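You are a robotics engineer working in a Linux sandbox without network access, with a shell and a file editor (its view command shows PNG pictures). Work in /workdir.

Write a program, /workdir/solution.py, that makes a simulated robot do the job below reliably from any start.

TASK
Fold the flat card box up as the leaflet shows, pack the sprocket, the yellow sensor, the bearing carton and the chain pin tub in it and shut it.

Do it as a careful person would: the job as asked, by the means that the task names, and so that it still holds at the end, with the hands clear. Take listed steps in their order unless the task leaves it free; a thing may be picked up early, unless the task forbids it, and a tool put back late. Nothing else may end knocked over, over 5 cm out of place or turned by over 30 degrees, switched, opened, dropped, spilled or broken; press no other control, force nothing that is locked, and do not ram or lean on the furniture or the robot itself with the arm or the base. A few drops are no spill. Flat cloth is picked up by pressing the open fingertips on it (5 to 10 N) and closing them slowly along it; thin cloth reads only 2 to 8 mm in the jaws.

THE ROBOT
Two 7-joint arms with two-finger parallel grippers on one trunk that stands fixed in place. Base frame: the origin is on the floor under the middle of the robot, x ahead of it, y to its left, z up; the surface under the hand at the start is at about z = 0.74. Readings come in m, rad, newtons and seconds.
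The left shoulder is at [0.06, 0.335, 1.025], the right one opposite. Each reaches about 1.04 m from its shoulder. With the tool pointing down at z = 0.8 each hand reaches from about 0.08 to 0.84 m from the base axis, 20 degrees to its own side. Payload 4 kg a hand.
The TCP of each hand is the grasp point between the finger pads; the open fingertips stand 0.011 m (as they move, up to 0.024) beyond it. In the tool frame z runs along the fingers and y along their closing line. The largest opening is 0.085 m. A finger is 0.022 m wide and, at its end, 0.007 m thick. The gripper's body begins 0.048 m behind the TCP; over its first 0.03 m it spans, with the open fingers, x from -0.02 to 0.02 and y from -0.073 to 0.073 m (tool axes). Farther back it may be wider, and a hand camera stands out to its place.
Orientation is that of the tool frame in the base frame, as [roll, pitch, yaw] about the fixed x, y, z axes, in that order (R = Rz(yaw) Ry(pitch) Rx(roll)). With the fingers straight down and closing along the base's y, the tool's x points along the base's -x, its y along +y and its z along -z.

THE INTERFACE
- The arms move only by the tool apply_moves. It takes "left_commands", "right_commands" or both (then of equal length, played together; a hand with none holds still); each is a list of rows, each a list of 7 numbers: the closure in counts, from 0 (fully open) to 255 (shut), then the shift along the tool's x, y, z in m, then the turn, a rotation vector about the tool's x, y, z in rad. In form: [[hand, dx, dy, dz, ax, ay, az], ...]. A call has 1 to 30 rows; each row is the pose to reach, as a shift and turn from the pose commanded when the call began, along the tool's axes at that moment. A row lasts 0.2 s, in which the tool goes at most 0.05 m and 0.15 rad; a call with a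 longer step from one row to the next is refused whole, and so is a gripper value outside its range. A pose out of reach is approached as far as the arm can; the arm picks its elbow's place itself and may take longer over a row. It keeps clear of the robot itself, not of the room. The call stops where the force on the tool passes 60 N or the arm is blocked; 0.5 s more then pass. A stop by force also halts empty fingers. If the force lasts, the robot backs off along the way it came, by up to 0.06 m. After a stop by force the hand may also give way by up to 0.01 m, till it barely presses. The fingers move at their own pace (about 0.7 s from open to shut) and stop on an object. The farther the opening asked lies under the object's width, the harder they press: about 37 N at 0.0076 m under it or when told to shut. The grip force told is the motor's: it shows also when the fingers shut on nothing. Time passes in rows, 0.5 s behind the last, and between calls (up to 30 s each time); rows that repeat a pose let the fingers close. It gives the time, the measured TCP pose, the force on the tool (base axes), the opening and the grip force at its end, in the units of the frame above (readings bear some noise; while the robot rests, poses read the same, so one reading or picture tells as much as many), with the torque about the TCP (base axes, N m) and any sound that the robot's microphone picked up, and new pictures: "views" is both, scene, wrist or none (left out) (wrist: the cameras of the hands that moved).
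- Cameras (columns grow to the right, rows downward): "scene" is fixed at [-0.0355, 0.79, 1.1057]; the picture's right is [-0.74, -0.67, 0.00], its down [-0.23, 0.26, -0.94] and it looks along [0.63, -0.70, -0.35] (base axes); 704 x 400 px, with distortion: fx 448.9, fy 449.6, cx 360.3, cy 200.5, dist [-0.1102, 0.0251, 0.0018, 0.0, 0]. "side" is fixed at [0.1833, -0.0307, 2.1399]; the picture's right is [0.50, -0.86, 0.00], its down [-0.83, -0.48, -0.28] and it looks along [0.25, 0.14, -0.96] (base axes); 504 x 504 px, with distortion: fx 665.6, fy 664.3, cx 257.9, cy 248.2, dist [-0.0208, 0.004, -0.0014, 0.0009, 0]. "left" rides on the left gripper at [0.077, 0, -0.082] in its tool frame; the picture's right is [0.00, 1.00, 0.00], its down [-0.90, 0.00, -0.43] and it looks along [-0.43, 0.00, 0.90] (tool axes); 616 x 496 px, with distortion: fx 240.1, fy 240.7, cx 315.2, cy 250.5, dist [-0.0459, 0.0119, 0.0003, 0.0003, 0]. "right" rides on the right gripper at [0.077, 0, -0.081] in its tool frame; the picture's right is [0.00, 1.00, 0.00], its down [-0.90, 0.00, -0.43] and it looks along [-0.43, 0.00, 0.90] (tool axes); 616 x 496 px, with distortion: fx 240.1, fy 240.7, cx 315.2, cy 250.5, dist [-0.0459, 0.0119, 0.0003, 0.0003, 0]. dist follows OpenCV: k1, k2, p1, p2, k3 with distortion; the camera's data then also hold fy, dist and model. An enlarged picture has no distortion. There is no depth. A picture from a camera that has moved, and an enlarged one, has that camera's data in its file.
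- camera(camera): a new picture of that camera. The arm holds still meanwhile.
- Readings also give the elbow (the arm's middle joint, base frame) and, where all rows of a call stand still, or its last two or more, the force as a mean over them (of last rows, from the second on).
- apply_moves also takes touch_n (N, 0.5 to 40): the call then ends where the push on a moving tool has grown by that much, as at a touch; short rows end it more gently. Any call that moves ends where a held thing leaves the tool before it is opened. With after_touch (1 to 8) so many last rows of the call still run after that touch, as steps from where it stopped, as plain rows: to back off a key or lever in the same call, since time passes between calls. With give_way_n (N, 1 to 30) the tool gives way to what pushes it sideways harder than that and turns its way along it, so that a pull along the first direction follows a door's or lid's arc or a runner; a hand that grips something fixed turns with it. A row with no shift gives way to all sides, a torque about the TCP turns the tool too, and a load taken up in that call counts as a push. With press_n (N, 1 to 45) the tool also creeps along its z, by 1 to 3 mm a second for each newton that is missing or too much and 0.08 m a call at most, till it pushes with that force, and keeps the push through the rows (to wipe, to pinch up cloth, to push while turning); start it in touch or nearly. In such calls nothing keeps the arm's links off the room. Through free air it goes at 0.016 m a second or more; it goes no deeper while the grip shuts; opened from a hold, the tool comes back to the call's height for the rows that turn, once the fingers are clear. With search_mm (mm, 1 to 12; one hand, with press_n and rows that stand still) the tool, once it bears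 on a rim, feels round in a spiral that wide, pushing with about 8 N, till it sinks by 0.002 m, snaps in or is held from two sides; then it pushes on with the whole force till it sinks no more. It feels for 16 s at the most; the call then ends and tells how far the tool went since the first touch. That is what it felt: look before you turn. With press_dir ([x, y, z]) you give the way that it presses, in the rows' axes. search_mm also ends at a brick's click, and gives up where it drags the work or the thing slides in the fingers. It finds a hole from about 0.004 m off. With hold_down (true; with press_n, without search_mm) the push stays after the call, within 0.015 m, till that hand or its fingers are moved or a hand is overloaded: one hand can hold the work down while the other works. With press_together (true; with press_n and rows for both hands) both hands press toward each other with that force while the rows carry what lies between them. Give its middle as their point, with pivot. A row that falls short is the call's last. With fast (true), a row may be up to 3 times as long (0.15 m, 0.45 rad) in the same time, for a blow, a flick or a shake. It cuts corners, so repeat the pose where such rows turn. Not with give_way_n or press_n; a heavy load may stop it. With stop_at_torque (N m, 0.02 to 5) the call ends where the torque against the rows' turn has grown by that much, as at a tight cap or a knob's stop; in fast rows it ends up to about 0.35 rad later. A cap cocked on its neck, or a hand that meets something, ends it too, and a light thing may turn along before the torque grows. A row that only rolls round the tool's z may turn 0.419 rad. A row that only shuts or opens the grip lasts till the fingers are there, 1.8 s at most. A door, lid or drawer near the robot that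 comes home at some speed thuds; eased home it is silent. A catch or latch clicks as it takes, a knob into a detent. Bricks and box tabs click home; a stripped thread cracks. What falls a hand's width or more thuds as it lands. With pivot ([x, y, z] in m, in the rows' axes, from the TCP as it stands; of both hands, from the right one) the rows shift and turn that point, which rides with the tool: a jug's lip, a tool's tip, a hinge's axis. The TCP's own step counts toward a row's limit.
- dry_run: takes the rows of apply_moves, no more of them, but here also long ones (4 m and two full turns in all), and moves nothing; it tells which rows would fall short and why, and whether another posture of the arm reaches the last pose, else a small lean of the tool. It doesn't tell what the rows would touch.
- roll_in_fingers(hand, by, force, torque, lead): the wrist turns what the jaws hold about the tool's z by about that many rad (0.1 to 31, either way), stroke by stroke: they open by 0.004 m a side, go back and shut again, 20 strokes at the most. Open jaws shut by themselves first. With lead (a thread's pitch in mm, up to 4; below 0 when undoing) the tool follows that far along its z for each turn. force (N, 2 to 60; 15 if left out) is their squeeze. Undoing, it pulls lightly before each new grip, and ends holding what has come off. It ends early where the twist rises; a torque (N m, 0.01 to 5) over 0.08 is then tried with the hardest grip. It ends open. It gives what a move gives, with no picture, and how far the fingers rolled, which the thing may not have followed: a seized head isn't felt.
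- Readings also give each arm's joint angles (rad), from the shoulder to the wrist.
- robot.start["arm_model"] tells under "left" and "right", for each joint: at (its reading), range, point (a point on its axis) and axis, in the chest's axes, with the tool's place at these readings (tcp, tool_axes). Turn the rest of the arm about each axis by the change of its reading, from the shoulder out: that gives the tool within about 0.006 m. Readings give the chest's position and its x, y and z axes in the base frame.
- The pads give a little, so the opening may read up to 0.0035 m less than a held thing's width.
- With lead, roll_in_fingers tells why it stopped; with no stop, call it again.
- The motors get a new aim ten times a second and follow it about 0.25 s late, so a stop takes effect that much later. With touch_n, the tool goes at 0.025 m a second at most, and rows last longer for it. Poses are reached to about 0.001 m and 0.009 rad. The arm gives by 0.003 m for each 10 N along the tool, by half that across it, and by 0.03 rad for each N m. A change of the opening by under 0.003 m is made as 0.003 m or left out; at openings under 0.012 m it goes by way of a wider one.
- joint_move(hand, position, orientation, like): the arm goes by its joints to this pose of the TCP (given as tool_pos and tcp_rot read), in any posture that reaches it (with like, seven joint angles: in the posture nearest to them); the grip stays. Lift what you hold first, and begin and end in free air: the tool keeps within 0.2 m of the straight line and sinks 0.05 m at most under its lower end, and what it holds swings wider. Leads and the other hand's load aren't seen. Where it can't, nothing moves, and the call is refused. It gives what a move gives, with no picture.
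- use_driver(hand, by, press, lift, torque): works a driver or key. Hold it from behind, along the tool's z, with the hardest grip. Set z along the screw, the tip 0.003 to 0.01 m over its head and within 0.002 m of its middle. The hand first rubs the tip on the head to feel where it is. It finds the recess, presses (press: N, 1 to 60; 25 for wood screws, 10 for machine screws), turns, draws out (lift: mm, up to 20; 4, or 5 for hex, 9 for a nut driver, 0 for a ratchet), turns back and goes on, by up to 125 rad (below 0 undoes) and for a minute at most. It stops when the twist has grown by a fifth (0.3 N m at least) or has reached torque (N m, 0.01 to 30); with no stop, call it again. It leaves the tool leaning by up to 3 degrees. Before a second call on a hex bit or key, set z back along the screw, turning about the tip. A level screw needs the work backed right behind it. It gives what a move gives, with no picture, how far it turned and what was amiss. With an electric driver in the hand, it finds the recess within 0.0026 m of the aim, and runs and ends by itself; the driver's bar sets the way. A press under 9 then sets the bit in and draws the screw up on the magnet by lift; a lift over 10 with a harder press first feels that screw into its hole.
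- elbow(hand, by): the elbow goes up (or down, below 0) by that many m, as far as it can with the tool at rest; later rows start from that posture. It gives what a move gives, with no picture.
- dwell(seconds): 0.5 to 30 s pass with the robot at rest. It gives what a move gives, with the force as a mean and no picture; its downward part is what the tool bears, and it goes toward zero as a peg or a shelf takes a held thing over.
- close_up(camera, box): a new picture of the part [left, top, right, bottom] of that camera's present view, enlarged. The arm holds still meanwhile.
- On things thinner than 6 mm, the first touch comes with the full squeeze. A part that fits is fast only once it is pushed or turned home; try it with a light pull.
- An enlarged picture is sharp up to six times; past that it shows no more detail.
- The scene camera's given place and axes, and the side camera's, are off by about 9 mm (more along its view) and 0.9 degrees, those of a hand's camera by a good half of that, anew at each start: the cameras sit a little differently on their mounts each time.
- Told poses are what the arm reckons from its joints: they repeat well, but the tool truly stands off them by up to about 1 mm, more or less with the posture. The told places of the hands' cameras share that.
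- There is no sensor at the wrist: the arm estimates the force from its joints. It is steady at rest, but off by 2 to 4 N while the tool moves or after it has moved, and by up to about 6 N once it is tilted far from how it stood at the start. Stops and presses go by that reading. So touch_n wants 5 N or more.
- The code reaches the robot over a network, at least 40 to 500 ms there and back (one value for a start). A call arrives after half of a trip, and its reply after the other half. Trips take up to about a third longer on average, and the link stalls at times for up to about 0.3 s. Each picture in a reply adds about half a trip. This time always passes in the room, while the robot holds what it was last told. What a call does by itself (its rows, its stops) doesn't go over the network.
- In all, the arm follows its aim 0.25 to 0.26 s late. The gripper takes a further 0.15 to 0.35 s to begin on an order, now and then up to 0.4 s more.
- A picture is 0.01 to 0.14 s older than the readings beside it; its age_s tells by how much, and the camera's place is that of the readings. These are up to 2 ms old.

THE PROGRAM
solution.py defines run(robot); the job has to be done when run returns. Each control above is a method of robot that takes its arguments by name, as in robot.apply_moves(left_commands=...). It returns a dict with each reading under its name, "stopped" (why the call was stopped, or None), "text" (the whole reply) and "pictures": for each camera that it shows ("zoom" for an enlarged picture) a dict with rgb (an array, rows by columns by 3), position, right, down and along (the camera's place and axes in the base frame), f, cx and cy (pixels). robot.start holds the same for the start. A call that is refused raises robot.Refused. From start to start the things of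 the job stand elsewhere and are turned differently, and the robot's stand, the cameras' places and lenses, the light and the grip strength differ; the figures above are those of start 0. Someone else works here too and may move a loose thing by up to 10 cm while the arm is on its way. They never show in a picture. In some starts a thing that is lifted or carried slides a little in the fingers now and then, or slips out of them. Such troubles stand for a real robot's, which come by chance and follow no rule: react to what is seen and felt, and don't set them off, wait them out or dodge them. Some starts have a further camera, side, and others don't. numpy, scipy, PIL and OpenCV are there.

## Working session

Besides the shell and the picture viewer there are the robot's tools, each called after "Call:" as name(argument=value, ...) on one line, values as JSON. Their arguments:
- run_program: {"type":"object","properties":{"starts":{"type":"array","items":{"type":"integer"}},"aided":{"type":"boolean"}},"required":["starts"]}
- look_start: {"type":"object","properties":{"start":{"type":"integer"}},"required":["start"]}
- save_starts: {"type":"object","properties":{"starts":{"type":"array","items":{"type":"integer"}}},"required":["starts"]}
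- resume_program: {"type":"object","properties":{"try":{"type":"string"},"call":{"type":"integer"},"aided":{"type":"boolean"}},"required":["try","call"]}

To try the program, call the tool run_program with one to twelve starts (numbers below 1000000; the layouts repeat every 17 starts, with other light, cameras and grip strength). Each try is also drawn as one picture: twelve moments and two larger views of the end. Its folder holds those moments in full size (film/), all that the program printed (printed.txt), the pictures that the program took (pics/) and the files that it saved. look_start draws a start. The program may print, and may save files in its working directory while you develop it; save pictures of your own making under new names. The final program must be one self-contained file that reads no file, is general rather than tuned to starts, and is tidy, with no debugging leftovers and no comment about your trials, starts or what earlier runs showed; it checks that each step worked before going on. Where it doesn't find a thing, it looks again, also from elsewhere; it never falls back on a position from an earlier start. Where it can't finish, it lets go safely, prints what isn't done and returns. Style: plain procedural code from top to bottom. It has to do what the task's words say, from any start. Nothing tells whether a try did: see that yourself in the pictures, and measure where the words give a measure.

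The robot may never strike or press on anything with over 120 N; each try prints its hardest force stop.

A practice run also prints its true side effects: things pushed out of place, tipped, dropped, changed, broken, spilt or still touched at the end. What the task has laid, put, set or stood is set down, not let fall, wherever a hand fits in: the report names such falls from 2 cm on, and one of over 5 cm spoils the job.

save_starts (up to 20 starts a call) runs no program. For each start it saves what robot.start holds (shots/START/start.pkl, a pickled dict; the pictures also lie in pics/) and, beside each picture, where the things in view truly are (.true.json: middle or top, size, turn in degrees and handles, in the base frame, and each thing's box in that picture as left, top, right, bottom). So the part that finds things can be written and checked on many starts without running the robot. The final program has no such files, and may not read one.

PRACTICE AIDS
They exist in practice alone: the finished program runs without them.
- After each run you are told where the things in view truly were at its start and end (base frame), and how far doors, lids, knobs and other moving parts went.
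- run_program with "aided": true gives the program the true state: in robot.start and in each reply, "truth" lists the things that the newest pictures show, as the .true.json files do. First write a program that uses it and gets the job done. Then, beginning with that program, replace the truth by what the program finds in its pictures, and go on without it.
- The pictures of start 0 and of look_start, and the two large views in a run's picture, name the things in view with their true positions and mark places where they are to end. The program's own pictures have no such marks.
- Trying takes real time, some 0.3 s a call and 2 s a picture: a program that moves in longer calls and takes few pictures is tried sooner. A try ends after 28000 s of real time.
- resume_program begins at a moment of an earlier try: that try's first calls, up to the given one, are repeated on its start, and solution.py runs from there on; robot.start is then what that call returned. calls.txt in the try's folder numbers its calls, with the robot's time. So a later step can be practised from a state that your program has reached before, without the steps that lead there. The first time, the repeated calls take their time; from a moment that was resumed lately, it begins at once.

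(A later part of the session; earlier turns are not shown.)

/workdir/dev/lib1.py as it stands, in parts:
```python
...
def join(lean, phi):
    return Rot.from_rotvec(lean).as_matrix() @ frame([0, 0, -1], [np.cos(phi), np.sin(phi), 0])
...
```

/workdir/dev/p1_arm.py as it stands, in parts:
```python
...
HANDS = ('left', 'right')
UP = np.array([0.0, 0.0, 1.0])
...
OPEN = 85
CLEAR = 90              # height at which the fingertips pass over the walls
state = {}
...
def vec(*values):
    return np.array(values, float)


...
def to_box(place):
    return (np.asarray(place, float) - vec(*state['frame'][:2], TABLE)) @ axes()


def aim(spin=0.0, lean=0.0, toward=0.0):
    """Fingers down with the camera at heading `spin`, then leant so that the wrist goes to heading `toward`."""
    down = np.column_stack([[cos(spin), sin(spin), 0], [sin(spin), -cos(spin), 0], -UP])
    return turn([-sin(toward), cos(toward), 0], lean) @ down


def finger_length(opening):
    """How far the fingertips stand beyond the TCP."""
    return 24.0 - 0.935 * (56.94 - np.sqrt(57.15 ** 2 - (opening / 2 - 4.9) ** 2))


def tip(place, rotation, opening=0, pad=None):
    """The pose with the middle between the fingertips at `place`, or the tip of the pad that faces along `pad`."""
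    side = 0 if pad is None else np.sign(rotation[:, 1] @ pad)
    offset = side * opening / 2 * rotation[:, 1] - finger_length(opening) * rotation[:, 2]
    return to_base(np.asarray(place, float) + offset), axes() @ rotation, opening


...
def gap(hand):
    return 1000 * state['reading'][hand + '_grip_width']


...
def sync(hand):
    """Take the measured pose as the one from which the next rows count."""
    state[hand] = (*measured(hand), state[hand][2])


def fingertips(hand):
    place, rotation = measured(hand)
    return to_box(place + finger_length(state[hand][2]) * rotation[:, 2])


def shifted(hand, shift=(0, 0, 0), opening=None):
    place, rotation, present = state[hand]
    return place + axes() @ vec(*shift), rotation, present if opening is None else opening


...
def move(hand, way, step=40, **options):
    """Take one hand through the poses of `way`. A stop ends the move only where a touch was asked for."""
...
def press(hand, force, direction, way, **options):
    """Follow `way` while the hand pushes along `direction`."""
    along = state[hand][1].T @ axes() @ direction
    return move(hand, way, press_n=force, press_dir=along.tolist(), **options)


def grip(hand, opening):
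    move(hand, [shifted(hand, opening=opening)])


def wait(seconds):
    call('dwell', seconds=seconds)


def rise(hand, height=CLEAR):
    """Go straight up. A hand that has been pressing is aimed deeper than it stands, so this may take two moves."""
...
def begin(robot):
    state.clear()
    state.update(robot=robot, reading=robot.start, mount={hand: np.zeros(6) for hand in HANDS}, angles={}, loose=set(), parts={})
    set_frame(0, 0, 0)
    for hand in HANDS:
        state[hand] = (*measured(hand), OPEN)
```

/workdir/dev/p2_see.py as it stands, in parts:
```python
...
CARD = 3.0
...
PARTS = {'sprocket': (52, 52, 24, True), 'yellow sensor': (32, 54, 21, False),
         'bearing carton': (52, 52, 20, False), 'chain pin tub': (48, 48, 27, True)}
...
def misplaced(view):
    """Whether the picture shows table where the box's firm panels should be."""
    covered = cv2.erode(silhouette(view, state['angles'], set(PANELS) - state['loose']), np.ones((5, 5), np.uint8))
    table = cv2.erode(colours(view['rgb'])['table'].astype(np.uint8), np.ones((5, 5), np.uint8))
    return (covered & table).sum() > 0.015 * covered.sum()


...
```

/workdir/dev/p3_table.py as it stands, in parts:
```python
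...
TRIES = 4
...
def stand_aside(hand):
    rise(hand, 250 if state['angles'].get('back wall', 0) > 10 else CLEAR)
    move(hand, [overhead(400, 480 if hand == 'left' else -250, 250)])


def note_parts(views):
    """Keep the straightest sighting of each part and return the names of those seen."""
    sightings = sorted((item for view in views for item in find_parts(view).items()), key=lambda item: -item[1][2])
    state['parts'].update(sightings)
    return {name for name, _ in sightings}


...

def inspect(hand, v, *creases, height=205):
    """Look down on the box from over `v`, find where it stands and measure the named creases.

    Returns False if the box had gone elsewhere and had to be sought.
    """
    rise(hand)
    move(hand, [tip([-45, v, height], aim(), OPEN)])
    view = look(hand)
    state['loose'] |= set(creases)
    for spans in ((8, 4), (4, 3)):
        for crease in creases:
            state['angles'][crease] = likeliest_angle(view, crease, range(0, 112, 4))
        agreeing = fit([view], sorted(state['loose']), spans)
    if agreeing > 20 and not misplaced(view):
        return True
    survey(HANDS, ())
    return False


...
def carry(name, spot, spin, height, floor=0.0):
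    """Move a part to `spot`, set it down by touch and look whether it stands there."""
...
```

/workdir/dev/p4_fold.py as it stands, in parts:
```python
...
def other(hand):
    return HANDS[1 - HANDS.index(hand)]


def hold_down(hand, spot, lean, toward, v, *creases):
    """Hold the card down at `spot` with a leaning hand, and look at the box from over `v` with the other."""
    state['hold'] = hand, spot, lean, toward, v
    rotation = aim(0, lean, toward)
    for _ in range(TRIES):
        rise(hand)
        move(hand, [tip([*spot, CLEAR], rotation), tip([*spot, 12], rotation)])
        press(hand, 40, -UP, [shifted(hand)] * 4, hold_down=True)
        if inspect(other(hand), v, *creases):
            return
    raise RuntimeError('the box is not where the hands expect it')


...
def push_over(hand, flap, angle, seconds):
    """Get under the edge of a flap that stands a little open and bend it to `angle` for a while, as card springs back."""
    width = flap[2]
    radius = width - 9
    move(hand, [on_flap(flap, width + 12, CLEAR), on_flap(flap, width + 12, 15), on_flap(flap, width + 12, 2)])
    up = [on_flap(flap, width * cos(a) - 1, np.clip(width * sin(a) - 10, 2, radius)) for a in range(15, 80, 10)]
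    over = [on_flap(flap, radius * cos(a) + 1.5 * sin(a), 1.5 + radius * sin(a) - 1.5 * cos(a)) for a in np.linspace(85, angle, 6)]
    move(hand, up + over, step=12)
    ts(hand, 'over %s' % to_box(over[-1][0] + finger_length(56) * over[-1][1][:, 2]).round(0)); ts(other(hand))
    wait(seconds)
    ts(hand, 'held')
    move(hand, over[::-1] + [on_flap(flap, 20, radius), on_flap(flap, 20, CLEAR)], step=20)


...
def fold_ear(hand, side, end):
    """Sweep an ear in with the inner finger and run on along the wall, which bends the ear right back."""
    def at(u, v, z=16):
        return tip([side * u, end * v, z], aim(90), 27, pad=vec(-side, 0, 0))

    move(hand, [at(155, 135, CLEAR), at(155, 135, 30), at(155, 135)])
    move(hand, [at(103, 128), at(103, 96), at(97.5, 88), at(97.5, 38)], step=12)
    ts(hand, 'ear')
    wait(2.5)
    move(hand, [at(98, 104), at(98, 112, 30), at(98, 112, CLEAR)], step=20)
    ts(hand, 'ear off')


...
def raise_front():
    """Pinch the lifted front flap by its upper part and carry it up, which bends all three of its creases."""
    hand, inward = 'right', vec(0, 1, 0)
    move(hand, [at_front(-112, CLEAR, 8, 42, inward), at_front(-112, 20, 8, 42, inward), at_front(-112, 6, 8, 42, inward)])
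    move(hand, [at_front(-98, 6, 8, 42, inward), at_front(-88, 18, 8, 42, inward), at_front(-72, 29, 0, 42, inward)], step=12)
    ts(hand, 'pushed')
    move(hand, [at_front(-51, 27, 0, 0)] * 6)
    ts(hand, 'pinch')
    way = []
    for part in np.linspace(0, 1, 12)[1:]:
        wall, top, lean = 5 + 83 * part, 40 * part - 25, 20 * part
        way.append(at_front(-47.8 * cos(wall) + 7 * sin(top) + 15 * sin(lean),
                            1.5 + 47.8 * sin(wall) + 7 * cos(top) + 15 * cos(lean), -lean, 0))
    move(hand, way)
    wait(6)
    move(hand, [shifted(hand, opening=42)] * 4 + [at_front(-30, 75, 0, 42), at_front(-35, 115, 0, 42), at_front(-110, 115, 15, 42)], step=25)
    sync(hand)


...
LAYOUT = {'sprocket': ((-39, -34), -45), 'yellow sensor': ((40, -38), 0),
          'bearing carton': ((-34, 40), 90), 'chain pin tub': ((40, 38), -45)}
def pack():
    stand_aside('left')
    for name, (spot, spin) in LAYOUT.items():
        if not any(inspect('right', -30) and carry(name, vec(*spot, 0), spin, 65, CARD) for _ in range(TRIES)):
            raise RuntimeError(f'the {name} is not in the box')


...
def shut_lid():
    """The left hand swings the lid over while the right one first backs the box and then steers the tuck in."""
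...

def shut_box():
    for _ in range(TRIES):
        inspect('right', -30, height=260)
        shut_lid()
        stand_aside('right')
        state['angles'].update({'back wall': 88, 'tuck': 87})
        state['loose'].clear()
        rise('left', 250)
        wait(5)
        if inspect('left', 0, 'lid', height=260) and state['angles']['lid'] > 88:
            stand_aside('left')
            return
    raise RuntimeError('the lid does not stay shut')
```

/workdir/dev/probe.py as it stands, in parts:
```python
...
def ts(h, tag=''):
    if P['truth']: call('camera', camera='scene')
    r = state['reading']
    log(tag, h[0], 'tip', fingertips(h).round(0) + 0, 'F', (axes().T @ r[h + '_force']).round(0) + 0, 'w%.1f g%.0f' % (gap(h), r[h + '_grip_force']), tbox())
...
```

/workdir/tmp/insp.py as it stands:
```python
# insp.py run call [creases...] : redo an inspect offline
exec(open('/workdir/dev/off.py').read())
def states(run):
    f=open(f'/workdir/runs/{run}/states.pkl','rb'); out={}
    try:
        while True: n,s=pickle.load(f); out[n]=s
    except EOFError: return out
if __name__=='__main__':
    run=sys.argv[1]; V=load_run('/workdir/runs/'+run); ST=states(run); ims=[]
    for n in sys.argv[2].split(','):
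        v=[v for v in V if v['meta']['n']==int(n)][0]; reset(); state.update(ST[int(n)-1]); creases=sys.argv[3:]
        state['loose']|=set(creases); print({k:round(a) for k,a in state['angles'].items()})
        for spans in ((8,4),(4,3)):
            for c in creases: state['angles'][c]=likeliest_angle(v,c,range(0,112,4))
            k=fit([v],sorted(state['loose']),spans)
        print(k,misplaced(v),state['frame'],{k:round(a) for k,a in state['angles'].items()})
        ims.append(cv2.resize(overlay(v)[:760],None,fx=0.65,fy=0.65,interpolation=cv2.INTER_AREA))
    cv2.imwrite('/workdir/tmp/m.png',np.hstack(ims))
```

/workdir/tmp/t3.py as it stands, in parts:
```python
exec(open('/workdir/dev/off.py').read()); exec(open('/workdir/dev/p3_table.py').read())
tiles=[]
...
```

```bash
cd /workdir && ./lg
```

```text
== runs/048_start22
#176 356s inspect r ok [486.3 126.5 0.4] err[1 -1] y-0.4 true: WT=0.8 NS=82.7 NFE=91.8 NBE=90.1 FS=85.5 FFE=90.1 FBE=89.6
#184 372s inspect r ok [486.9 127.2 0.3] WT~18.1 err[1 -1] y-0.3 true: WT=19.9 IW=3.1
#187 376s pushed r tip [1 -146 30] F [0 -4 2] w43.2 g3 err[1 -1] y-0.3 true: WT=47.4 IW=14.1
#189 379s pinch r tip [2 -142 28] F [3 0 0] w2.7 g31 err[1 -1] y-0.3 true: FW=5.4 WT=68.6 IW=15.3
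#194 394s inspect r ok [487.2 127.3 0.1] FW~47.1 err[1 -1] y-0.1 true: FW=47.1 WT=34.9 IW=4.1
#197 400s over r tip [-1 -75 44] F [2 0 4] w52.9 g1 err[1 -1] y-0.1 true: FW=90.7 WT=76.3 IW=14.6 NS=87.0 NFE=97.9 FS=87.2 FFE=96.5
#198 405s says: stopped in row 16 (right hand): the held thing left the tool; 
#200 409s shut r tip [0 -90 18] F [0 1 3] w9.2 g35 err[2 -2] y-0.1 true: FW=90.0 WT=71.3 IW=108.9 NS=88.4 NFE=89.6 FS=88.4 FFE=89.6
#205 419s says: heard: click, click
#213 429s seated l tip [-63 -87 53] F [-4 1 30] w0.0 g20 err[4 -2] y-0.1 true: WT=93.4 IW=87.2 NS=89.6 FS=89.6
#220 440s inspect r ok [488.1 128.3 -0 ] FW~86.4 err[2 -2] y0.0 true: IW=85.3
#225 448s inspect l ok [490.2 130.9 -0.5] NW~-1.1 err[3 -1] y0.5 true:
#233 467s inspect l ok [498.6 132.5 -0.6] NW~11.6 err[2 -1] y0.6 true: NW=15.9
#236 475s over [-30 235 15] l tip [-29 234 18] F [-2 -1 5] w56.7 g1 err[2 -1] y0.6 true: NW=156.2
#237 475s r tip [56 222 6] F [5 -1 23] w0.0 g29 err[2 -1] y0.6 true:
#239 488s held l tip [-29 234 18] F [-1 -1 4] w56.4 g1 err[2 -1] y0.6 true: NW=157.3
#242 494s inspect l ok [498.4 132.4 -0.7] NW~92.3 err[3 -1] y0.7 true: NW=94.1
#249 505s inspect l ok [497 132.5 0.2] FW~0.4 err[1 -2] y-0.2 true:
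#257 523s inspect l ok [497.6 133.1 0.3] FW~21.8 err[1 -2] y-0.3 true: FW=13.7
#260 530s over [30 235 15] l tip [31 235 19] F [1 1 5] w56.7 g1 err[1 -1] y-0.3 true: FW=154.1
#261 530s r tip [-42 226 6] F [-4 -9 34] w0.0 g29 err[1 -1] y-0.3 true:
#263 543s held l tip [31 235 18] F [1 1 4] w56.4 g1 err[1 -1] y-0.3 true: FW=155.2
#266 549s inspect l ok [497.6 133.7 0.2] FW~92.2 err[1 -2] y-0.2 true: FW=92.8
#273 558s inspect l ok [499.9 135.7 0.5] tuck~-3.8 err[1 -3] y0.5 true:
#281 573s inspect l ok [500.1 135.1 0.5] tuck~12.2 err[1 -2] y0.5 true: tuck=21.8
#284 579s over [0 270 33] l tip [0 273 34] F [1 6 0] w56.7 g2 err[1 -2] y0.5 true: tuck=108.7
#285 579s r tip [3 194 5] F [-4 -8 33] w0.0 g29 err[1 -2] y0.5 true:
#287 588s held l tip [0 272 34] F [2 5 -1] w56.7 g2 err[1 -2] y0.5 true: tuck=110.0
#290 592s inspect l ok [500.8 134 0.5] tuck~60.9 err[0 -1] y0.5 true: tuck=64.2
#297 602s inspect l ok [500 130.2 0.7] err[2 1] y0.3 true:
#300 609s pinch l tip [-84 235 22] F [1 -2 -2] w2.7 g31 err[3 3] y0.3 true: NW=89.8
#302 615s carry l tip [-84 98 145] F [3 4 -9] w2.7 g31 err[4 4] y0.3 true: BW=81.6 lid=-1.0 NW=89.0
#307 632s inspect l ok [504.6 133.9 1.1] BW~30.2 err[0 1] y-0.1 true: BW=34.2
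#312 638s inspect r ok [499.3 131 0.5] err[2 0] y-0.5 true: BW=33.3
#318 650s pick sprocket True w52.4 g36 vis err [1 0] tilt 0
#325 661s carry sprocket True to [461 97] off [-3 2] vis err [-3 1] tilt 0
#327 662s inspect r ok [498.7 131.2 0.3] err[2 0] y-0.3 true:
#333 672s pick yellow sensor True w32.1 g36 vis err [-1 4] tilt 0
#340 684s carry yellow sensor True to [539 93] off [1 1] vis err [4 1] tilt 0
#342 685s inspect r ok [498.9 131.2 0.4] err[2 0] y-0.4 true:
#348 695s pick bearing carton True w52.1 g35 vis err [0 -1] tilt 0
#351 702s says: stopped in row 5 (right hand): the force on the tool changed by as much as was asked; the commanded pose now lies on the row's line, as far along as t
#355 708s carry bearing carton True to [465 171] off [-2 3] vis err [-2 1] tilt 0
#357 709s inspect r ok [498.9 131.1 0.4] err[2 0] y-0.4 true:
#363 718s pick chain pin tub True w47.5 g36 vis err [-4 1] tilt 0
#366 726s says: stopped in row 5 (right hand): the force on the tool changed by as much as was asked; the commanded pose now lies on the row's line, as far along as t
#370 730s carry chain pin tub True to [539 169] off [1 -3] vis err [-3 1] tilt 0
#372 732s inspect r ok [499.2 131.3 -0.1] err[2 0] y0.1 true:
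#377 749s shut 68 l tip [0 -9 95] F [2 0 3] w0.0 g26 err[2 -1] y1.1 true: lid=67.6
#380 753s tuck r tip [0 -78 87] F [3 -4 -2] w0.0 g26 err[2 -1] y1.1 true: lid=71.3 tuck=92.9
#382 755s in r tip [0 -81 64] F [4 -2 -3] w0.0 g26 err[2 0] y1.1 true: lid=81.9 tuck=90.8
#385 760s down l tip [0 -18 51] F [1 1 1] w0.0 g26 err[2 0] y1.1 true: lid=92.7 tuck=86.9 FW=92.1
#393 783s inspect l ok [501.7 129.5 0.6] lid~84.9 err[-1 2] y0.4 true: BW=87.4
#394 786s says: right hand out of reach, approached as far as the arm can: row 8 (row 8: the arm would meet the other arm; short by 0.03 m and 0.0 rad)
#394 786s inspect RAISED the right hand could not finish a move (out of reach)
#394 786s FAILED the right hand could not finish a move (out of reach)
```

View /workdir/runs/048_start22/film.png

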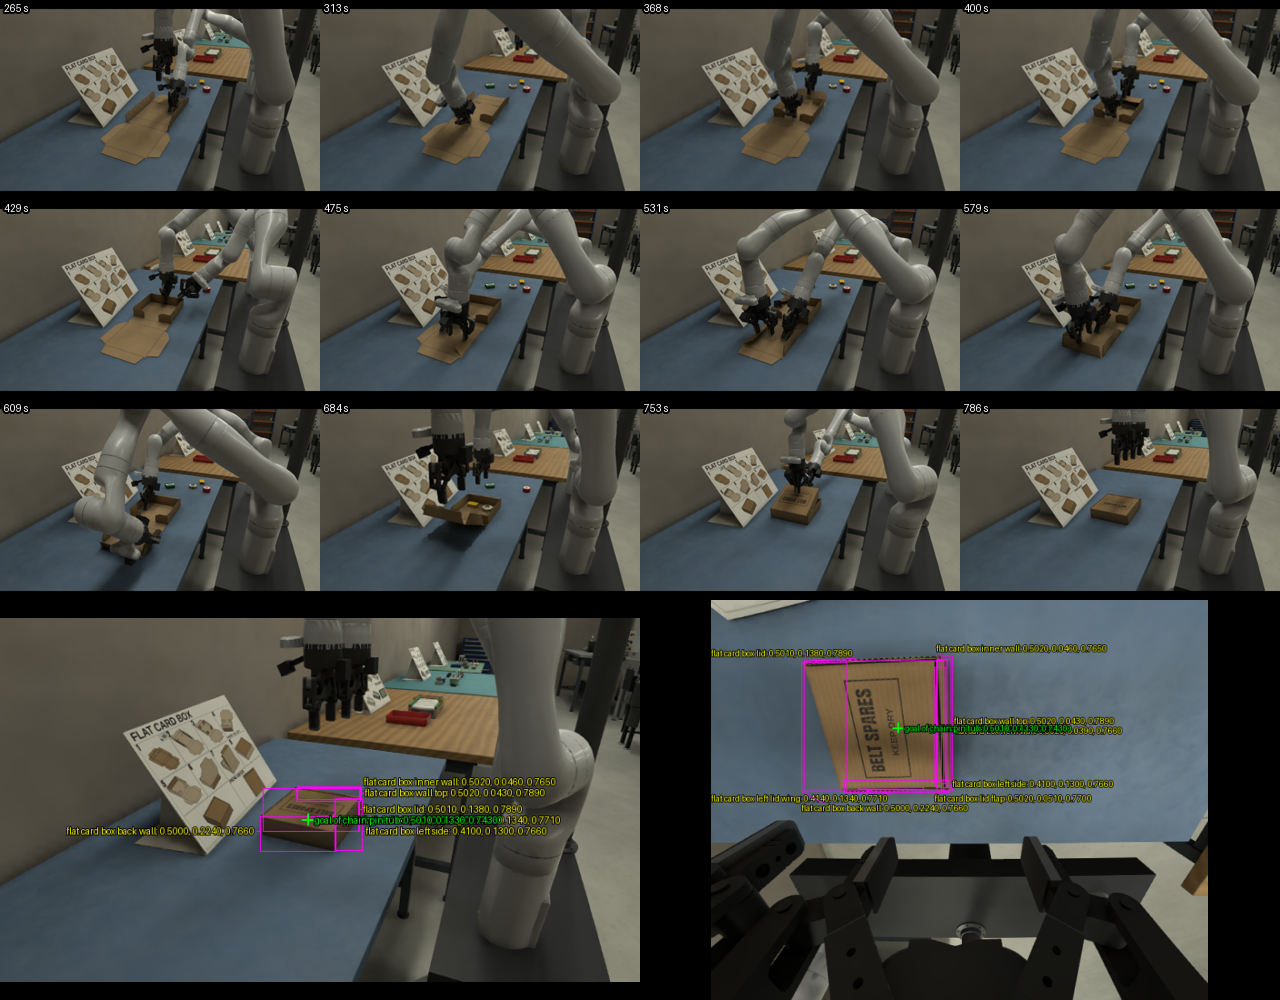

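```bash
cd /workdir && python3 tmp/insp.py 048_start22 393 lid | sed 's/np.float64//g'
```

```text
{'near side': 90, 'far side': 90, 'far back ear': 90, 'far front ear': 90, 'near back ear': 90, 'near front ear': 90, 'front wall': 90, 'inner wall': 90, 'wall top': 90, 'near wing': 87, 'far wing': 93, 'tuck': 87, 'back wall': 88, 'lid': 2}
84 False [501.7 129.5   0.6] {'near side': 90, 'far side': 90, 'far back ear': 90, 'far front ear': 90, 'near back ear': 90, 'near front ear': 90, 'front wall': 90, 'inner wall': 90, 'wall top': 90, 'near wing': 87, 'far wing': 93, 'tuck': 87, 'back wall': 88, 'lid': 85}
```

View /workdir/tmp/m.png

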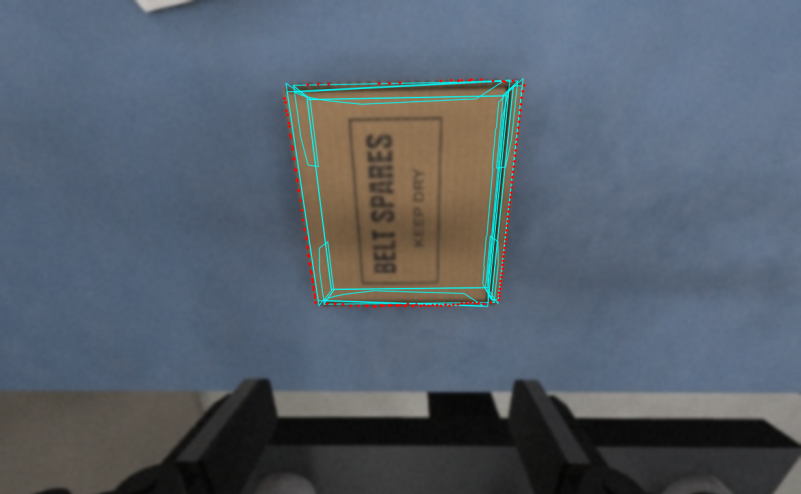

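```bash
cd /workdir && python3 - <<'E'
p='dev/p3_table.py'; s=open(p).read()
s=s.replace('''def inspect(hand, v, *creases, height=205):''','''def inspect(hand, v, *creases, u=-45, height=205):''').replace("tip([-45, v, height], aim(), OPEN)","tip([u, v, height], aim(), OPEN)")
s=s.replace('''    if agreeing > 20 and not misplaced(view):
        return True''','''    if agreeing > 20 and not misplaced(view):
        state['in view'] = note_parts([view])
        return True''')
open(p,'w').write(s)
p='dev/p4_fold.py'; s=open(p).read()
s=s.replace('''        move(hand, [tip([*spot, CLEAR], rotation), tip([*spot, 12], rotation)])
        press(hand, 40, -UP, [shifted(hand)] * 4, hold_down=True)
        if inspect(other(hand), v, *creases):
            return
''','''        move(hand, [tip([*spot, CLEAR], rotation), tip([*spot, 60], rotation)])
        free = not move(hand, [tip([*spot, 14], rotation)], touch_n=10)['stopped']
        if free:
            press(hand, 40, -UP, [shifted(hand)] * 4, hold_down=True)
        if inspect(other(hand), v, *creases) and free:
            return
''')
a=s.index("def shut_box():")
s=s[:a]+'''def shut_box():
    for _ in range(TRIES):
        inspect('right', -30, height=260)
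        shut_lid()
        stand_aside('right')
        state['angles'].update({'back wall': 88, 'tuck': 87})
        state['loose'] = {'lid'}
        rise('left', 250)
        wait(5)
        shut = inspect('left', 0, 'lid', u=50, height=230) and state['angles']['lid'] > 86
        stand_aside('left')
        if shut:
            return
        state['angles'].update({'back wall': 52, 'lid': 52, 'tuck': 64})
        state['loose'] = {'back wall', 'lid', 'tuck', 'near wing', 'far wing'}
    raise RuntimeError('the lid does not stay shut')


# ---------------------------------------------------------------- the job

def let_go(hand):
    """Set down what the hand holds, open it and take it clear."""
    sync(hand)
    if state[hand][2] == 0 and gap(hand) > 20:
        move(hand, [shifted(hand, -fingertips(hand)[2] * UP)], touch_n=7)
    grip(hand, gap(hand) + 15)
    rise(hand, 250)


def run(robot):
    begin(robot)
    steps = [('making room', make_room), ('folding the box', fold_box), ('packing the parts', pack), ('shutting the box', shut_box)]
    try:
        while steps:
            steps[0][1]()
            steps.pop(0)
        print('The box is folded, packed and shut.')
    except (RuntimeError, robot.Refused) as trouble:
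        print(f'Stopped, because {trouble}. Not done: {", ".join(name for name, _ in steps)}.')
        for hand in HANDS:
            try:
                let_go(hand)
            except (RuntimeError, robot.Refused) as more:
                print(f'The {hand} hand is not clear, because {more}.')
'''
s=s.replace('''    for name, (spot, spin) in LAYOUT.items():
        if not any(inspect('right', -30) and carry(name, vec(*spot, 0), spin, 65, CARD) for _ in range(TRIES)):
            raise RuntimeError(f'the {name} is not in the box')
''','''    for _ in range(len(PARTS) + 2 * TRIES):
        if inspect('right', -10):
            missing = [name for name in LAYOUT if name not in state['in view'] or abs(to_box(state['parts'][name][0])).max() > 62]
            if not missing:
                return
            spot, spin = LAYOUT[missing[0]]
            carry(missing[0], vec(*spot, 0), spin, 65, CARD)
    raise RuntimeError('not all parts are in the box')
''')
# quieter dev logging
import re
s=s.replace("""    ts(hand, 'over %s' % to_box(over[-1][0] + finger_length(56) * over[-1][1][:, 2]).round(0)); ts(other(hand))\n""","")
s=s.replace("    ts(hand, 'ear')\n","").replace("    ts(hand, 'ear off')\n","").replace("    ts(hand, 'pushed')\n","")
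open(p,'w').write(s)
E
./mk probe
```

```text
ok
```

Call:
run_program(starts=[0,1,2,3,4,6], aided=true)

```text
start 0: the program ran to its end; ended at 1258 s after 484 calls; force stops 0; side effects: none; picture: runs/049_start0/film.png
truly, at the start (base frame, m): flat card box middle [0.524, 0.112, 0.741], turned 34.0 degrees; sprocket middle [0.779, -0.047, 0.752], turned 47.0 degrees; flat card box inside top [0.523, 0.113, 0.743], turned 34.0 degrees; yellow sensor middle [0.587, -0.145, 0.75], turned -126.0 degrees; bearing carton middle [0.432, -0.214, 0.75], turned -14.0 degrees; chain pin tub middle [0.563, -0.245, 0.753], turned -176.0 degrees; flat card box left front ear middle [0.492, -0.05, 0.741], turned to -0.0 degrees (shut 90.0, open 0.0); flat card box back wall middle [0.46, 0.208, 0.741], turned to -0.0 degrees (shut 90.0, open 0.0); flat card box left back ear middle [0.364, 0.144, 0.741], turned to 0.0 degrees (shut 90.0, open 0.0); flat card box left side middle [0.427, 0.048, 0.741], turned to 0.0 degrees (shut 90.0, open 0.0); flat card box inner wall middle [0.618, -0.03, 0.741], turned to 0.0 degrees (shut 90.0, open 0.0); flat card box lid middle [0.398, 0.3, 0.741], turned to -0.0 degrees (shut 90.0, open 0.0); flat card box wall top middle [0.603, -0.007, 0.741], turned to -0.0 degrees (shut 90.0, open 0.0); flat card box left lid wing middle [0.309, 0.244, 0.741], turned to 0.0 degrees (shut 90.0, open 0.0); flat card box right back ear middle [0.556, 0.272, 0.741], turned to 0.0 degrees (shut 90.0, open 0.0); flat card box front wall middle [0.588, 0.015, 0.741], turned to -0.0 degrees (shut 90.0, open 0.0)
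truly, at the end (base frame, m): flat card box middle [0.538, 0.088, 0.741], turned 0.0 degrees; sprocket middle [0.498, 0.055, 0.755], turned -1.0 degrees; flat card box inside top [0.538, 0.09, 0.743], turned 0.0 degrees; yellow sensor middle [0.579, 0.049, 0.753], turned -90.0 degrees; bearing carton middle [0.504, 0.13, 0.753], turned 89.0 degrees; chain pin tub middle [0.579, 0.124, 0.756], turned 139.0 degrees; flat card box lid flap middle [0.537, 0.009, 0.808], turned to 88.1 degrees (shut 90.0, open 0.0); flat card box left front ear middle [0.475, 0.0, 0.766], turned to 89.6 degrees (shut 90.0, open 0.0); flat card box wall top middle [0.537, -0.001, 0.789], turned to 95.0 degrees (shut 90.0, open 0.0); flat card box front wall middle [0.537, -0.004, 0.766], turned to 89.4 degrees (shut 90.0, open 0.0); flat card box inner wall middle [0.537, 0.003, 0.765], turned to 84.1 degrees (shut 90.0, open 0.0); flat card box left back ear middle [0.474, 0.177, 0.766], turned to 89.3 degrees (shut 90.0, open 0.0); flat card box right front ear middle [0.6, -0.001, 0.766], turned to 89.6 degrees (shut 90.0, open 0.0); flat card box left lid wing middle [0.451, 0.091, 0.791], turned to 89.8 degrees (shut 90.0, open 0.0); flat card box back wall middle [0.538, 0.181, 0.766], turned to 86.2 degrees (shut 90.0, open 0.0); flat card box left side middle [0.446, 0.088, 0.766], turned to 89.8 degrees (shut 90.0, open 0.0)
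truly, parts that move: flat card box left front ear turns from 90 (shut) to 0 (open) degrees: -0 at the start, -23.1 to 158.8 on the way, 89.6 at the end; flat card box back wall turns from 90 (shut) to 0 (open) degrees: -0 at the start, -1.8 to 86.2 on the way, 86.2 at the end; flat card box left back ear turns from 90 (shut) to 0 (open) degrees: 0 at the start, -23.1 to 156.3 on the way, 89.3 at the end; flat card box left side turns from 90 (shut) to 0 (open) degrees: 0 at the start, 0 to 144.4 on the way, 89.8 at the end; flat card box inner wall turns from 90 (shut) to 0 (open) degrees: 0 at the start, -1.6 to 108.7 on the way, 84.1 at the end; flat card box lid turns from 90 (shut) to 0 (open) degrees: -0 at the start, -1.2 to 81.2 on the way, 81.2 at the end; flat card box wall top turns from 90 (shut) to 0 (open) degrees: -0 at the start, -0.2 to 98 on the way, 95 at the end; flat card box left lid wing turns from 90 (shut) to 0 (open) degrees: 0 at the start, -0.1 to 161.1 on the way, 89.8 at the end
Stopped, because the lid does not stay shut. Not done: shutting the box.

start 1: the program ran to its end; ended at 709 s after 311 calls; force stops 0; side effects: none; picture: runs/049_start1/film.png
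truly, at the start (base frame, m): flat card box middle [0.525, 0.14, 0.741], turned -27.0 degrees; sprocket middle [0.546, -0.14, 0.752], turned -57.0 degrees; flat card box inside top [0.526, 0.142, 0.743], turned -27.0 degrees; yellow sensor middle [0.441, -0.159, 0.75], turned -142.0 degrees; bearing carton middle [0.687, -0.186, 0.75], turned 45.0 degrees; chain pin tub middle [0.706, -0.275, 0.753], turned -173.0 degrees; flat card box left side middle [0.423, 0.194, 0.741], turned to 0.0 degrees (shut 90.0, open 0.0); flat card box back wall middle [0.579, 0.243, 0.741], turned to -0.0 degrees (shut 90.0, open 0.0); flat card box right side middle [0.628, 0.087, 0.741], turned to 0.0 degrees (shut 90.0, open 0.0); flat card box front wall middle [0.472, 0.038, 0.741], turned to -0.0 degrees (shut 90.0, open 0.0); flat card box wall top middle [0.459, 0.013, 0.741], turned to -0.0 degrees (shut 90.0, open 0.0); flat card box left back ear middle [0.476, 0.296, 0.741], turned to 0.0 degrees (shut 90.0, open 0.0); flat card box right back ear middle [0.681, 0.189, 0.741], turned to 0.0 degrees (shut 90.0, open 0.0); flat card box left front ear middle [0.369, 0.089, 0.741], turned to -0.0 degrees (shut 90.0, open 0.0); flat card box right front ear middle [0.574, -0.017, 0.741], turned to -0.0 degrees (shut 90.0, open 0.0); flat card box inner wall middle [0.447, -0.011, 0.741], turned to 0.0 degrees (shut 90.0, open 0.0)
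truly, at the end (base frame, m): flat card box middle [0.563, 0.014, 0.741], turned -3.0 degrees; sprocket middle [0.525, -0.345, 0.752], turned -54.0 degrees; flat card box inside top [0.563, 0.015, 0.743], turned -3.0 degrees; yellow sensor middle [0.444, -0.286, 0.75], turned -117.0 degrees; bearing carton middle [0.606, -0.284, 0.75], turned 62.0 degrees; chain pin tub middle [0.706, -0.275, 0.753], turned -173.0 degrees; flat card box inner wall middle [0.558, -0.09, 0.791], turned to 58.4 degrees (shut 90.0, open 0.0); flat card box wall top middle [0.557, -0.112, 0.778], turned to 55.1 degrees (shut 90.0, open 0.0); flat card box left front ear middle [0.495, -0.07, 0.768], turned to 92.3 degrees (shut 90.0, open 0.0); flat card box front wall middle [0.558, -0.095, 0.758], turned to 43.8 degrees (shut 90.0, open 0.0); flat card box left side middle [0.47, 0.018, 0.766], turned to 85.8 degrees (shut 90.0, open 0.0); flat card box right front ear middle [0.623, -0.077, 0.768], turned to 89.9 degrees (shut 90.0, open 0.0); flat card box right back ear middle [0.634, 0.099, 0.767], turned to 89.5 degrees (shut 90.0, open 0.0); flat card box left back ear middle [0.501, 0.105, 0.767], turned to 90.2 degrees (shut 90.0, open 0.0); flat card box right side middle [0.657, 0.009, 0.766], turned to 85.5 degrees (shut 90.0, open 0.0); flat card box back wall middle [0.569, 0.129, 0.742], turned to 0.2 degrees (shut 90.0, open 0.0)
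truly, parts that move: flat card box left side turns from 90 (shut) to 0 (open) degrees: 0 at the start, 0 to 143.4 on the way, 85.8 at the end; flat card box back wall turns from 90 (shut) to 0 (open) degrees: -0 at the start, -0.5 to 0.4 on the way, 0.2 at the end; flat card box right side turns from 90 (shut) to 0 (open) degrees: 0 at the start, 0 to 142.9 on the way, 85.5 at the end; flat card box front wall turns from 90 (shut) to 0 (open) degrees: -0 at the start, -0.1 to 89.1 on the way, 43.8 at the end; flat card box wall top turns from 90 (shut) to 0 (open) degrees: -0 at the start, -0.1 to 95.8 on the way, 55.1 at the end; flat card box left back ear turns from 90 (shut) to 0 (open) degrees: 0 at the start, -20.5 to 156.8 on the way, 90.2 at the end; flat card box right back ear turns from 90 (shut) to 0 (open) degrees: 0 at the start, -19 to 157 on the way, 89.5 at the end; flat card box left front ear turns from 90 (shut) to 0 (open) degrees: -0 at the start, -20.5 to 160 on the way, 92.3 at the end
Stopped, because the front wall does not lock. Not done: folding the box, packing the parts, shutting the box.

start 2: the program ran to its end; ended at 848 s after 400 calls; force stops 0; side effects: none; picture: runs/049_start2/film.png
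truly, at the start (base frame, m): flat card box middle [0.527, 0.2, 0.741], turned 4.0 degrees; sprocket middle [0.433, -0.311, 0.752], turned -90.0 degrees; flat card box inside top [0.527, 0.202, 0.743], turned 4.0 degrees; yellow sensor middle [0.431, -0.173, 0.75], turned 37.0 degrees; bearing carton middle [0.556, -0.098, 0.75], turned -93.0 degrees; chain pin tub middle [0.528, -0.235, 0.753], turned -155.0 degrees; flat card box left side middle [0.411, 0.191, 0.741], turned to 0.0 degrees (shut 90.0, open 0.0); flat card box left front ear middle [0.42, 0.074, 0.741], turned to -0.0 degrees (shut 90.0, open 0.0); flat card box front wall middle [0.535, 0.084, 0.741], turned to -0.0 degrees (shut 90.0, open 0.0); flat card box wall top middle [0.537, 0.057, 0.741], turned to -0.0 degrees (shut 90.0, open 0.0); flat card box inner wall middle [0.539, 0.03, 0.741], turned to 0.0 degrees (shut 90.0, open 0.0); flat card box left back ear middle [0.403, 0.306, 0.741], turned to 0.0 degrees (shut 90.0, open 0.0); flat card box back wall middle [0.518, 0.315, 0.741], turned to -0.0 degrees (shut 90.0, open 0.0); flat card box right side middle [0.642, 0.208, 0.741], turned to 0.0 degrees (shut 90.0, open 0.0); flat card box right front ear middle [0.65, 0.091, 0.741], turned to -0.0 degrees (shut 90.0, open 0.0); flat card box right back ear middle [0.633, 0.323, 0.741], turned to 0.0 degrees (shut 90.0, open 0.0)
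truly, at the end (base frame, m): flat card box middle [0.503, 0.139, 0.741], turned 0.0 degrees; sprocket middle [0.461, 0.105, 0.755], turned -135.0 degrees; flat card box inside top [0.503, 0.141, 0.743], turned 0.0 degrees; yellow sensor middle [0.431, -0.173, 0.75], turned 37.0 degrees; bearing carton middle [0.601, -0.165, 0.75], turned -89.0 degrees; chain pin tub middle [0.528, -0.235, 0.753], turned -155.0 degrees; flat card box lid flap middle [0.504, 0.417, 0.877], turned to 64.9 degrees (shut 90.0, open 0.0); flat card box left lid wing middle [0.417, 0.339, 0.83], turned to 89.7 degrees (shut 90.0, open 0.0); flat card box lid middle [0.504, 0.346, 0.812], turned to -1.1 degrees (shut 90.0, open 0.0); flat card box right lid wing middle [0.591, 0.338, 0.83], turned to 91.1 degrees (shut 90.0, open 0.0); flat card box wall top middle [0.502, 0.051, 0.789], turned to 92.9 degrees (shut 90.0, open 0.0); flat card box left back ear middle [0.439, 0.228, 0.766], turned to 89.5 degrees (shut 90.0, open 0.0); flat card box right front ear middle [0.565, 0.051, 0.766], turned to 89.6 degrees (shut 90.0, open 0.0); flat card box back wall middle [0.504, 0.251, 0.754], turned to 32.4 degrees (shut 90.0, open 0.0); flat card box front wall middle [0.502, 0.048, 0.766], turned to 89.4 degrees (shut 90.0, open 0.0); flat card box inner wall middle [0.502, 0.055, 0.766], turned to 86.2 degrees (shut 90.0, open 0.0)
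truly, parts that move: flat card box left side turns from 90 (shut) to 0 (open) degrees: 0 at the start, 0 to 144.9 on the way, 89.5 at the end; flat card box left front ear turns from 90 (shut) to 0 (open) degrees: -0 at the start, -24.6 to 158.8 on the way, 89.6 at the end; flat card box front wall turns from 90 (shut) to 0 (open) degrees: -0 at the start, -0.1 to 90.5 on the way, 89.4 at the end; flat card box wall top turns from 90 (shut) to 0 (open) degrees: -0 at the start, -0.2 to 97.1 on the way, 92.9 at the end; flat card box inner wall turns from 90 (shut) to 0 (open) degrees: 0 at the start, -0.1 to 108.7 on the way, 86.2 at the end; flat card box left back ear turns from 90 (shut) to 0 (open) degrees: 0 at the start, -24.6 to 157.1 on the way, 89.5 at the end; flat card box back wall turns from 90 (shut) to 0 (open) degrees: -0 at the start, -1.9 to 78.9 on the way, 32.4 at the end; flat card box right side turns from 90 (shut) to 0 (open) degrees: 0 at the start, 0 to 143.8 on the way, 89.5 at the end
Stopped, because the sprocket cannot be found. Not done: packing the parts, shutting the box.

start 3: the program ran to its end; ended at 763 s after 345 calls; force stops 0; side effects: none; picture: runs/049_start3/film.png
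truly, at the start (base frame, m): flat card box middle [0.399, 0.15, 0.741], turned -23.0 degrees; sprocket middle [0.647, -0.079, 0.752], turned 9.0 degrees; flat card box inside top [0.399, 0.151, 0.743], turned -23.0 degrees; yellow sensor middle [0.311, -0.225, 0.75], turned 96.0 degrees; bearing carton middle [0.417, -0.088, 0.75], turned 38.0 degrees; chain pin tub middle [0.419, -0.177, 0.753], turned 0.0 degrees; flat card box right back ear middle [0.55, 0.211, 0.741], turned to 0.0 degrees (shut 90.0, open 0.0); flat card box back wall middle [0.444, 0.256, 0.741], turned to -0.0 degrees (shut 90.0, open 0.0); flat card box right side middle [0.505, 0.105, 0.741], turned to 0.0 degrees (shut 90.0, open 0.0); flat card box right lid wing middle [0.586, 0.32, 0.741], turned to 0.0 degrees (shut 90.0, open 0.0); flat card box lid middle [0.487, 0.358, 0.741], turned to 0.0 degrees (shut 90.0, open 0.0); leaflet middle [0.768, 0.195, 0.873], turned -97.0 degrees; flat card box left back ear middle [0.337, 0.301, 0.741], turned to 0.0 degrees (shut 90.0, open 0.0); flat card box right front ear middle [0.459, -0.003, 0.741], turned to -0.0 degrees (shut 90.0, open 0.0); flat card box left side middle [0.292, 0.195, 0.741], turned to 0.0 degrees (shut 90.0, open 0.0); flat card box front wall middle [0.353, 0.043, 0.741], turned to -0.0 degrees (shut 90.0, open 0.0)
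truly, at the end (base frame, m): flat card box middle [0.487, 0.131, 0.741], turned -3.0 degrees; sprocket middle [0.646, -0.164, 0.752], turned 16.0 degrees; flat card box inside top [0.487, 0.132, 0.743], turned -3.0 degrees; yellow sensor middle [0.311, -0.225, 0.75], turned 96.0 degrees; bearing carton middle [0.521, -0.165, 0.75], turned 67.0 degrees; chain pin tub middle [0.419, -0.177, 0.753], turned 0.0 degrees; flat card box inner wall middle [0.482, 0.014, 0.799], turned to 78.0 degrees (shut 90.0, open 0.0); flat card box wall top middle [0.481, 0.002, 0.777], turned to 4.1 degrees (shut 90.0, open 0.0); flat card box left front ear middle [0.42, 0.045, 0.767], turned to 90.3 degrees (shut 90.0, open 0.0); flat card box front wall middle [0.482, 0.022, 0.758], turned to 43.8 degrees (shut 90.0, open 0.0); flat card box left side middle [0.394, 0.135, 0.766], turned to 87.0 degrees (shut 90.0, open 0.0); flat card box right front ear middle [0.547, 0.04, 0.768], turned to 90.7 degrees (shut 90.0, open 0.0); flat card box right back ear middle [0.557, 0.216, 0.768], turned to 90.0 degrees (shut 90.0, open 0.0); flat card box left back ear middle [0.425, 0.222, 0.767], turned to 89.3 degrees (shut 90.0, open 0.0); flat card box right side middle [0.58, 0.126, 0.766], turned to 85.1 degrees (shut 90.0, open 0.0); flat card box back wall middle [0.492, 0.246, 0.742], turned to 0.2 degrees (shut 90.0, open 0.0)
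truly, parts that move: flat card box right back ear turns from 90 (shut) to 0 (open) degrees: 0 at the start, -17 to 157.8 on the way, 90 at the end; flat card box back wall turns from 90 (shut) to 0 (open) degrees: -0 at the start, -0.7 to 0.6 on the way, 0.2 at the end; flat card box right side turns from 90 (shut) to 0 (open) degrees: 0 at the start, 0 to 142.1 on the way, 85.1 at the end; flat card box right lid wing turns from 90 (shut) to 0 (open) degrees: 0 at the start, 0 to 0.2 on the way, 0.2 at the end; flat card box lid turns from 90 (shut) to 0 (open) degrees: 0 at the start, -0.5 to 0.6 on the way, -0.3 at the end; flat card box left back ear turns from 90 (shut) to 0 (open) degrees: 0 at the start, -25.3 to 156.8 on the way, 89.3 at the end; flat card box right front ear turns from 90 (shut) to 0 (open) degrees: -0 at the start, -17.1 to 158.6 on the way, 90.7 at the end; flat card box left side turns from 90 (shut) to 0 (open) degrees: 0 at the start, 0 to 145.2 on the way, 87 at the end
Stopped, because the front wall does not lock. Not done: folding the box, packing the parts, shutting the box.

start 4: the program ran to its end; ended at 544 s after 226 calls; force stops 0; side effects: none; picture: runs/049_start4/film.png
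truly, at the start (base frame, m): flat card box middle [0.468, 0.154, 0.741], turned -9.0 degrees; sprocket middle [0.304, -0.171, 0.752], turned 46.0 degrees; flat card box inside top [0.468, 0.156, 0.743], turned -9.0 degrees; yellow sensor middle [0.442, -0.372, 0.75], turned -66.0 degrees; bearing carton middle [0.439, -0.1, 0.75], turned -109.0 degrees; chain pin tub middle [0.403, -0.204, 0.753], turned 39.0 degrees; flat card box right side middle [0.583, 0.137, 0.741], turned to 0.0 degrees (shut 90.0, open 0.0); flat card box right front ear middle [0.565, 0.021, 0.741], turned to -0.0 degrees (shut 90.0, open 0.0); flat card box front wall middle [0.451, 0.04, 0.741], turned to -0.0 degrees (shut 90.0, open 0.0); leaflet middle [0.767, 0.11, 0.873], turned -92.0 degrees; flat card box wall top middle [0.447, 0.013, 0.741], turned to -0.0 degrees (shut 90.0, open 0.0); flat card box right back ear middle [0.599, 0.251, 0.741], turned to 0.0 degrees (shut 90.0, open 0.0); flat card box back wall middle [0.485, 0.269, 0.741], turned to -0.0 degrees (shut 90.0, open 0.0); flat card box inner wall middle [0.443, -0.014, 0.741], turned to 0.0 degrees (shut 90.0, open 0.0); flat card box left side middle [0.354, 0.172, 0.741], turned to 0.0 degrees (shut 90.0, open 0.0); flat card box left front ear middle [0.336, 0.055, 0.741], turned to -0.0 degrees (shut 90.0, open 0.0)
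truly, at the end (base frame, m): flat card box middle [0.487, 0.148, 0.741], turned -3.0 degrees; sprocket middle [0.304, -0.171, 0.752], turned 46.0 degrees; flat card box inside top [0.487, 0.15, 0.743], turned -3.0 degrees; yellow sensor middle [0.442, -0.372, 0.75], turned -66.0 degrees; bearing carton middle [0.501, -0.166, 0.75], turned -98.0 degrees; chain pin tub middle [0.403, -0.204, 0.753], turned 39.0 degrees; flat card box inner wall middle [0.481, 0.048, 0.797], turned to 58.3 degrees (shut 90.0, open 0.0); flat card box wall top middle [0.48, 0.027, 0.783], turned to 41.7 degrees (shut 90.0, open 0.0); flat card box front wall middle [0.481, 0.042, 0.761], turned to 51.8 degrees (shut 90.0, open 0.0); flat card box right front ear middle [0.546, 0.056, 0.768], turned to 87.9 degrees (shut 90.0, open 0.0); flat card box left front ear middle [0.419, 0.063, 0.767], turned to 89.8 degrees (shut 90.0, open 0.0); flat card box right back ear middle [0.557, 0.233, 0.767], turned to 89.5 degrees (shut 90.0, open 0.0); flat card box left back ear middle [0.426, 0.24, 0.767], turned to 89.1 degrees (shut 90.0, open 0.0); flat card box right side middle [0.58, 0.144, 0.766], turned to 85.7 degrees (shut 90.0, open 0.0); flat card box left side middle [0.394, 0.153, 0.766], turned to 87.7 degrees (shut 90.0, open 0.0); flat card box back wall middle [0.492, 0.264, 0.741], turned to -0.0 degrees (shut 90.0, open 0.0)
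truly, parts that move: flat card box right side turns from 90 (shut) to 0 (open) degrees: 0 at the start, 0 to 143 on the way, 85.7 at the end; flat card box right front ear turns from 90 (shut) to 0 (open) degrees: -0 at the start, -19.4 to 159.4 on the way, 87.9 at the end; flat card box front wall turns from 90 (shut) to 0 (open) degrees: -0 at the start, -0.1 to 90.6 on the way, 51.8 at the end; flat card box wall top turns from 90 (shut) to 0 (open) degrees: -0 at the start, -0.1 to 97.8 on the way, 41.7 at the end; flat card box right back ear turns from 90 (shut) to 0 (open) degrees: 0 at the start, -19.4 to 157.1 on the way, 89.5 at the end; flat card box back wall turns from 90 (shut) to 0 (open) degrees: -0 at the start, -0.6 to 0.5 on the way, -0 at the end; flat card box inner wall turns from 90 (shut) to 0 (open) degrees: 0 at the start, 0 to 105.6 on the way, 58.3 at the end; flat card box left side turns from 90 (shut) to 0 (open) degrees: 0 at the start, 0 to 146.4 on the way, 87.7 at the end
Stopped, because the right hand could not finish a move (out of reach). Not done: folding the box, packing the parts, shutting the box.

start 6: the program ran to its end; ended at 469 s after 203 calls; force stops 0; side effects: none; picture: runs/049_start6/film.png
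truly, at the start (base frame, m): flat card box middle [0.491, 0.168, 0.741], turned 41.0 degrees; sprocket middle [0.438, -0.298, 0.752], turned -139.0 degrees; flat card box inside top [0.49, 0.169, 0.743], turned 41.0 degrees; yellow sensor middle [0.608, -0.114, 0.75], turned -76.0 degrees; bearing carton middle [0.492, -0.114, 0.75], turned -27.0 degrees; chain pin tub middle [0.35, -0.246, 0.753], turned -160.0 degrees; flat card box front wall middle [0.567, 0.08, 0.741], turned to -0.0 degrees (shut 90.0, open 0.0); flat card box right side middle [0.579, 0.243, 0.741], turned to 0.0 degrees (shut 90.0, open 0.0); flat card box wall top middle [0.585, 0.059, 0.741], turned to -0.0 degrees (shut 90.0, open 0.0); flat card box left side middle [0.404, 0.092, 0.741], turned to 0.0 degrees (shut 90.0, open 0.0); flat card box right front ear middle [0.656, 0.154, 0.741], turned to -0.0 degrees (shut 90.0, open 0.0); flat card box inner wall middle [0.602, 0.039, 0.741], turned to 0.0 degrees (shut 90.0, open 0.0); flat card box back wall middle [0.416, 0.256, 0.741], turned to -0.0 degrees (shut 90.0, open 0.0); flat card box left front ear middle [0.48, 0.003, 0.741], turned to -0.0 degrees (shut 90.0, open 0.0); flat card box right back ear middle [0.504, 0.33, 0.741], turned to 0.0 degrees (shut 90.0, open 0.0); flat card box left back ear middle [0.329, 0.18, 0.741], turned to 0.0 degrees (shut 90.0, open 0.0)
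truly, at the end (base frame, m): flat card box middle [0.471, 0.052, 0.741], turned 0.0 degrees; sprocket middle [0.438, -0.298, 0.752], turned -139.0 degrees; flat card box inside top [0.471, 0.054, 0.743], turned 0.0 degrees; yellow sensor middle [0.698, -0.209, 0.75], turned -49.0 degrees; bearing carton middle [0.53, -0.246, 0.75], turned -50.0 degrees; chain pin tub middle [0.35, -0.246, 0.753], turned -160.0 degrees; flat card box wall top middle [0.471, -0.036, 0.79], turned to 74.9 degrees (shut 90.0, open 0.0); flat card box inner wall middle [0.471, -0.032, 0.768], turned to 104.0 degrees (shut 90.0, open 0.0); flat card box left side middle [0.379, 0.053, 0.766], turned to 88.8 degrees (shut 90.0, open 0.0); flat card box front wall middle [0.471, -0.039, 0.766], turned to 89.6 degrees (shut 90.0, open 0.0); flat card box left front ear middle [0.408, -0.036, 0.766], turned to 89.6 degrees (shut 90.0, open 0.0); flat card box right front ear middle [0.533, -0.036, 0.766], turned to 89.6 degrees (shut 90.0, open 0.0); flat card box left back ear middle [0.406, 0.141, 0.766], turned to 89.8 degrees (shut 90.0, open 0.0); flat card box right side middle [0.563, 0.052, 0.766], turned to 89.1 degrees (shut 90.0, open 0.0); flat card box right back ear middle [0.536, 0.141, 0.766], turned to 89.2 degrees (shut 90.0, open 0.0); flat card box back wall middle [0.471, 0.168, 0.741], turned to 0.0 degrees (shut 90.0, open 0.0)
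truly, parts that move: flat card box front wall turns from 90 (shut) to 0 (open) degrees: -0 at the start, -0.1 to 90.2 on the way, 89.6 at the end; flat card box right side turns from 90 (shut) to 0 (open) degrees: 0 at the start, 0 to 144.5 on the way, 89.1 at the end; flat card box wall top turns from 90 (shut) to 0 (open) degrees: -0 at the start, -0.2 to 97.5 on the way, 74.9 at the end; flat card box left side turns from 90 (shut) to 0 (open) degrees: 0 at the start, 0 to 143 on the way, 88.8 at the end; flat card box right front ear turns from 90 (shut) to 0 (open) degrees: -0 at the start, -23.3 to 158.4 on the way, 89.6 at the end; flat card box inner wall turns from 90 (shut) to 0 (open) degrees: 0 at the start, 0 to 109.2 on the way, 104 at the end; flat card box back wall turns from 90 (shut) to 0 (open) degrees: -0 at the start, -0.6 to 0.5 on the way, 0 at the end; flat card box left front ear turns from 90 (shut) to 0 (open) degrees: -0 at the start, -19.5 to 159.5 on the way, 89.6 at the end
Stopped, because the left hand could not finish a move (out of reach). Not done: folding the box, packing the parts, shutting the box.
```

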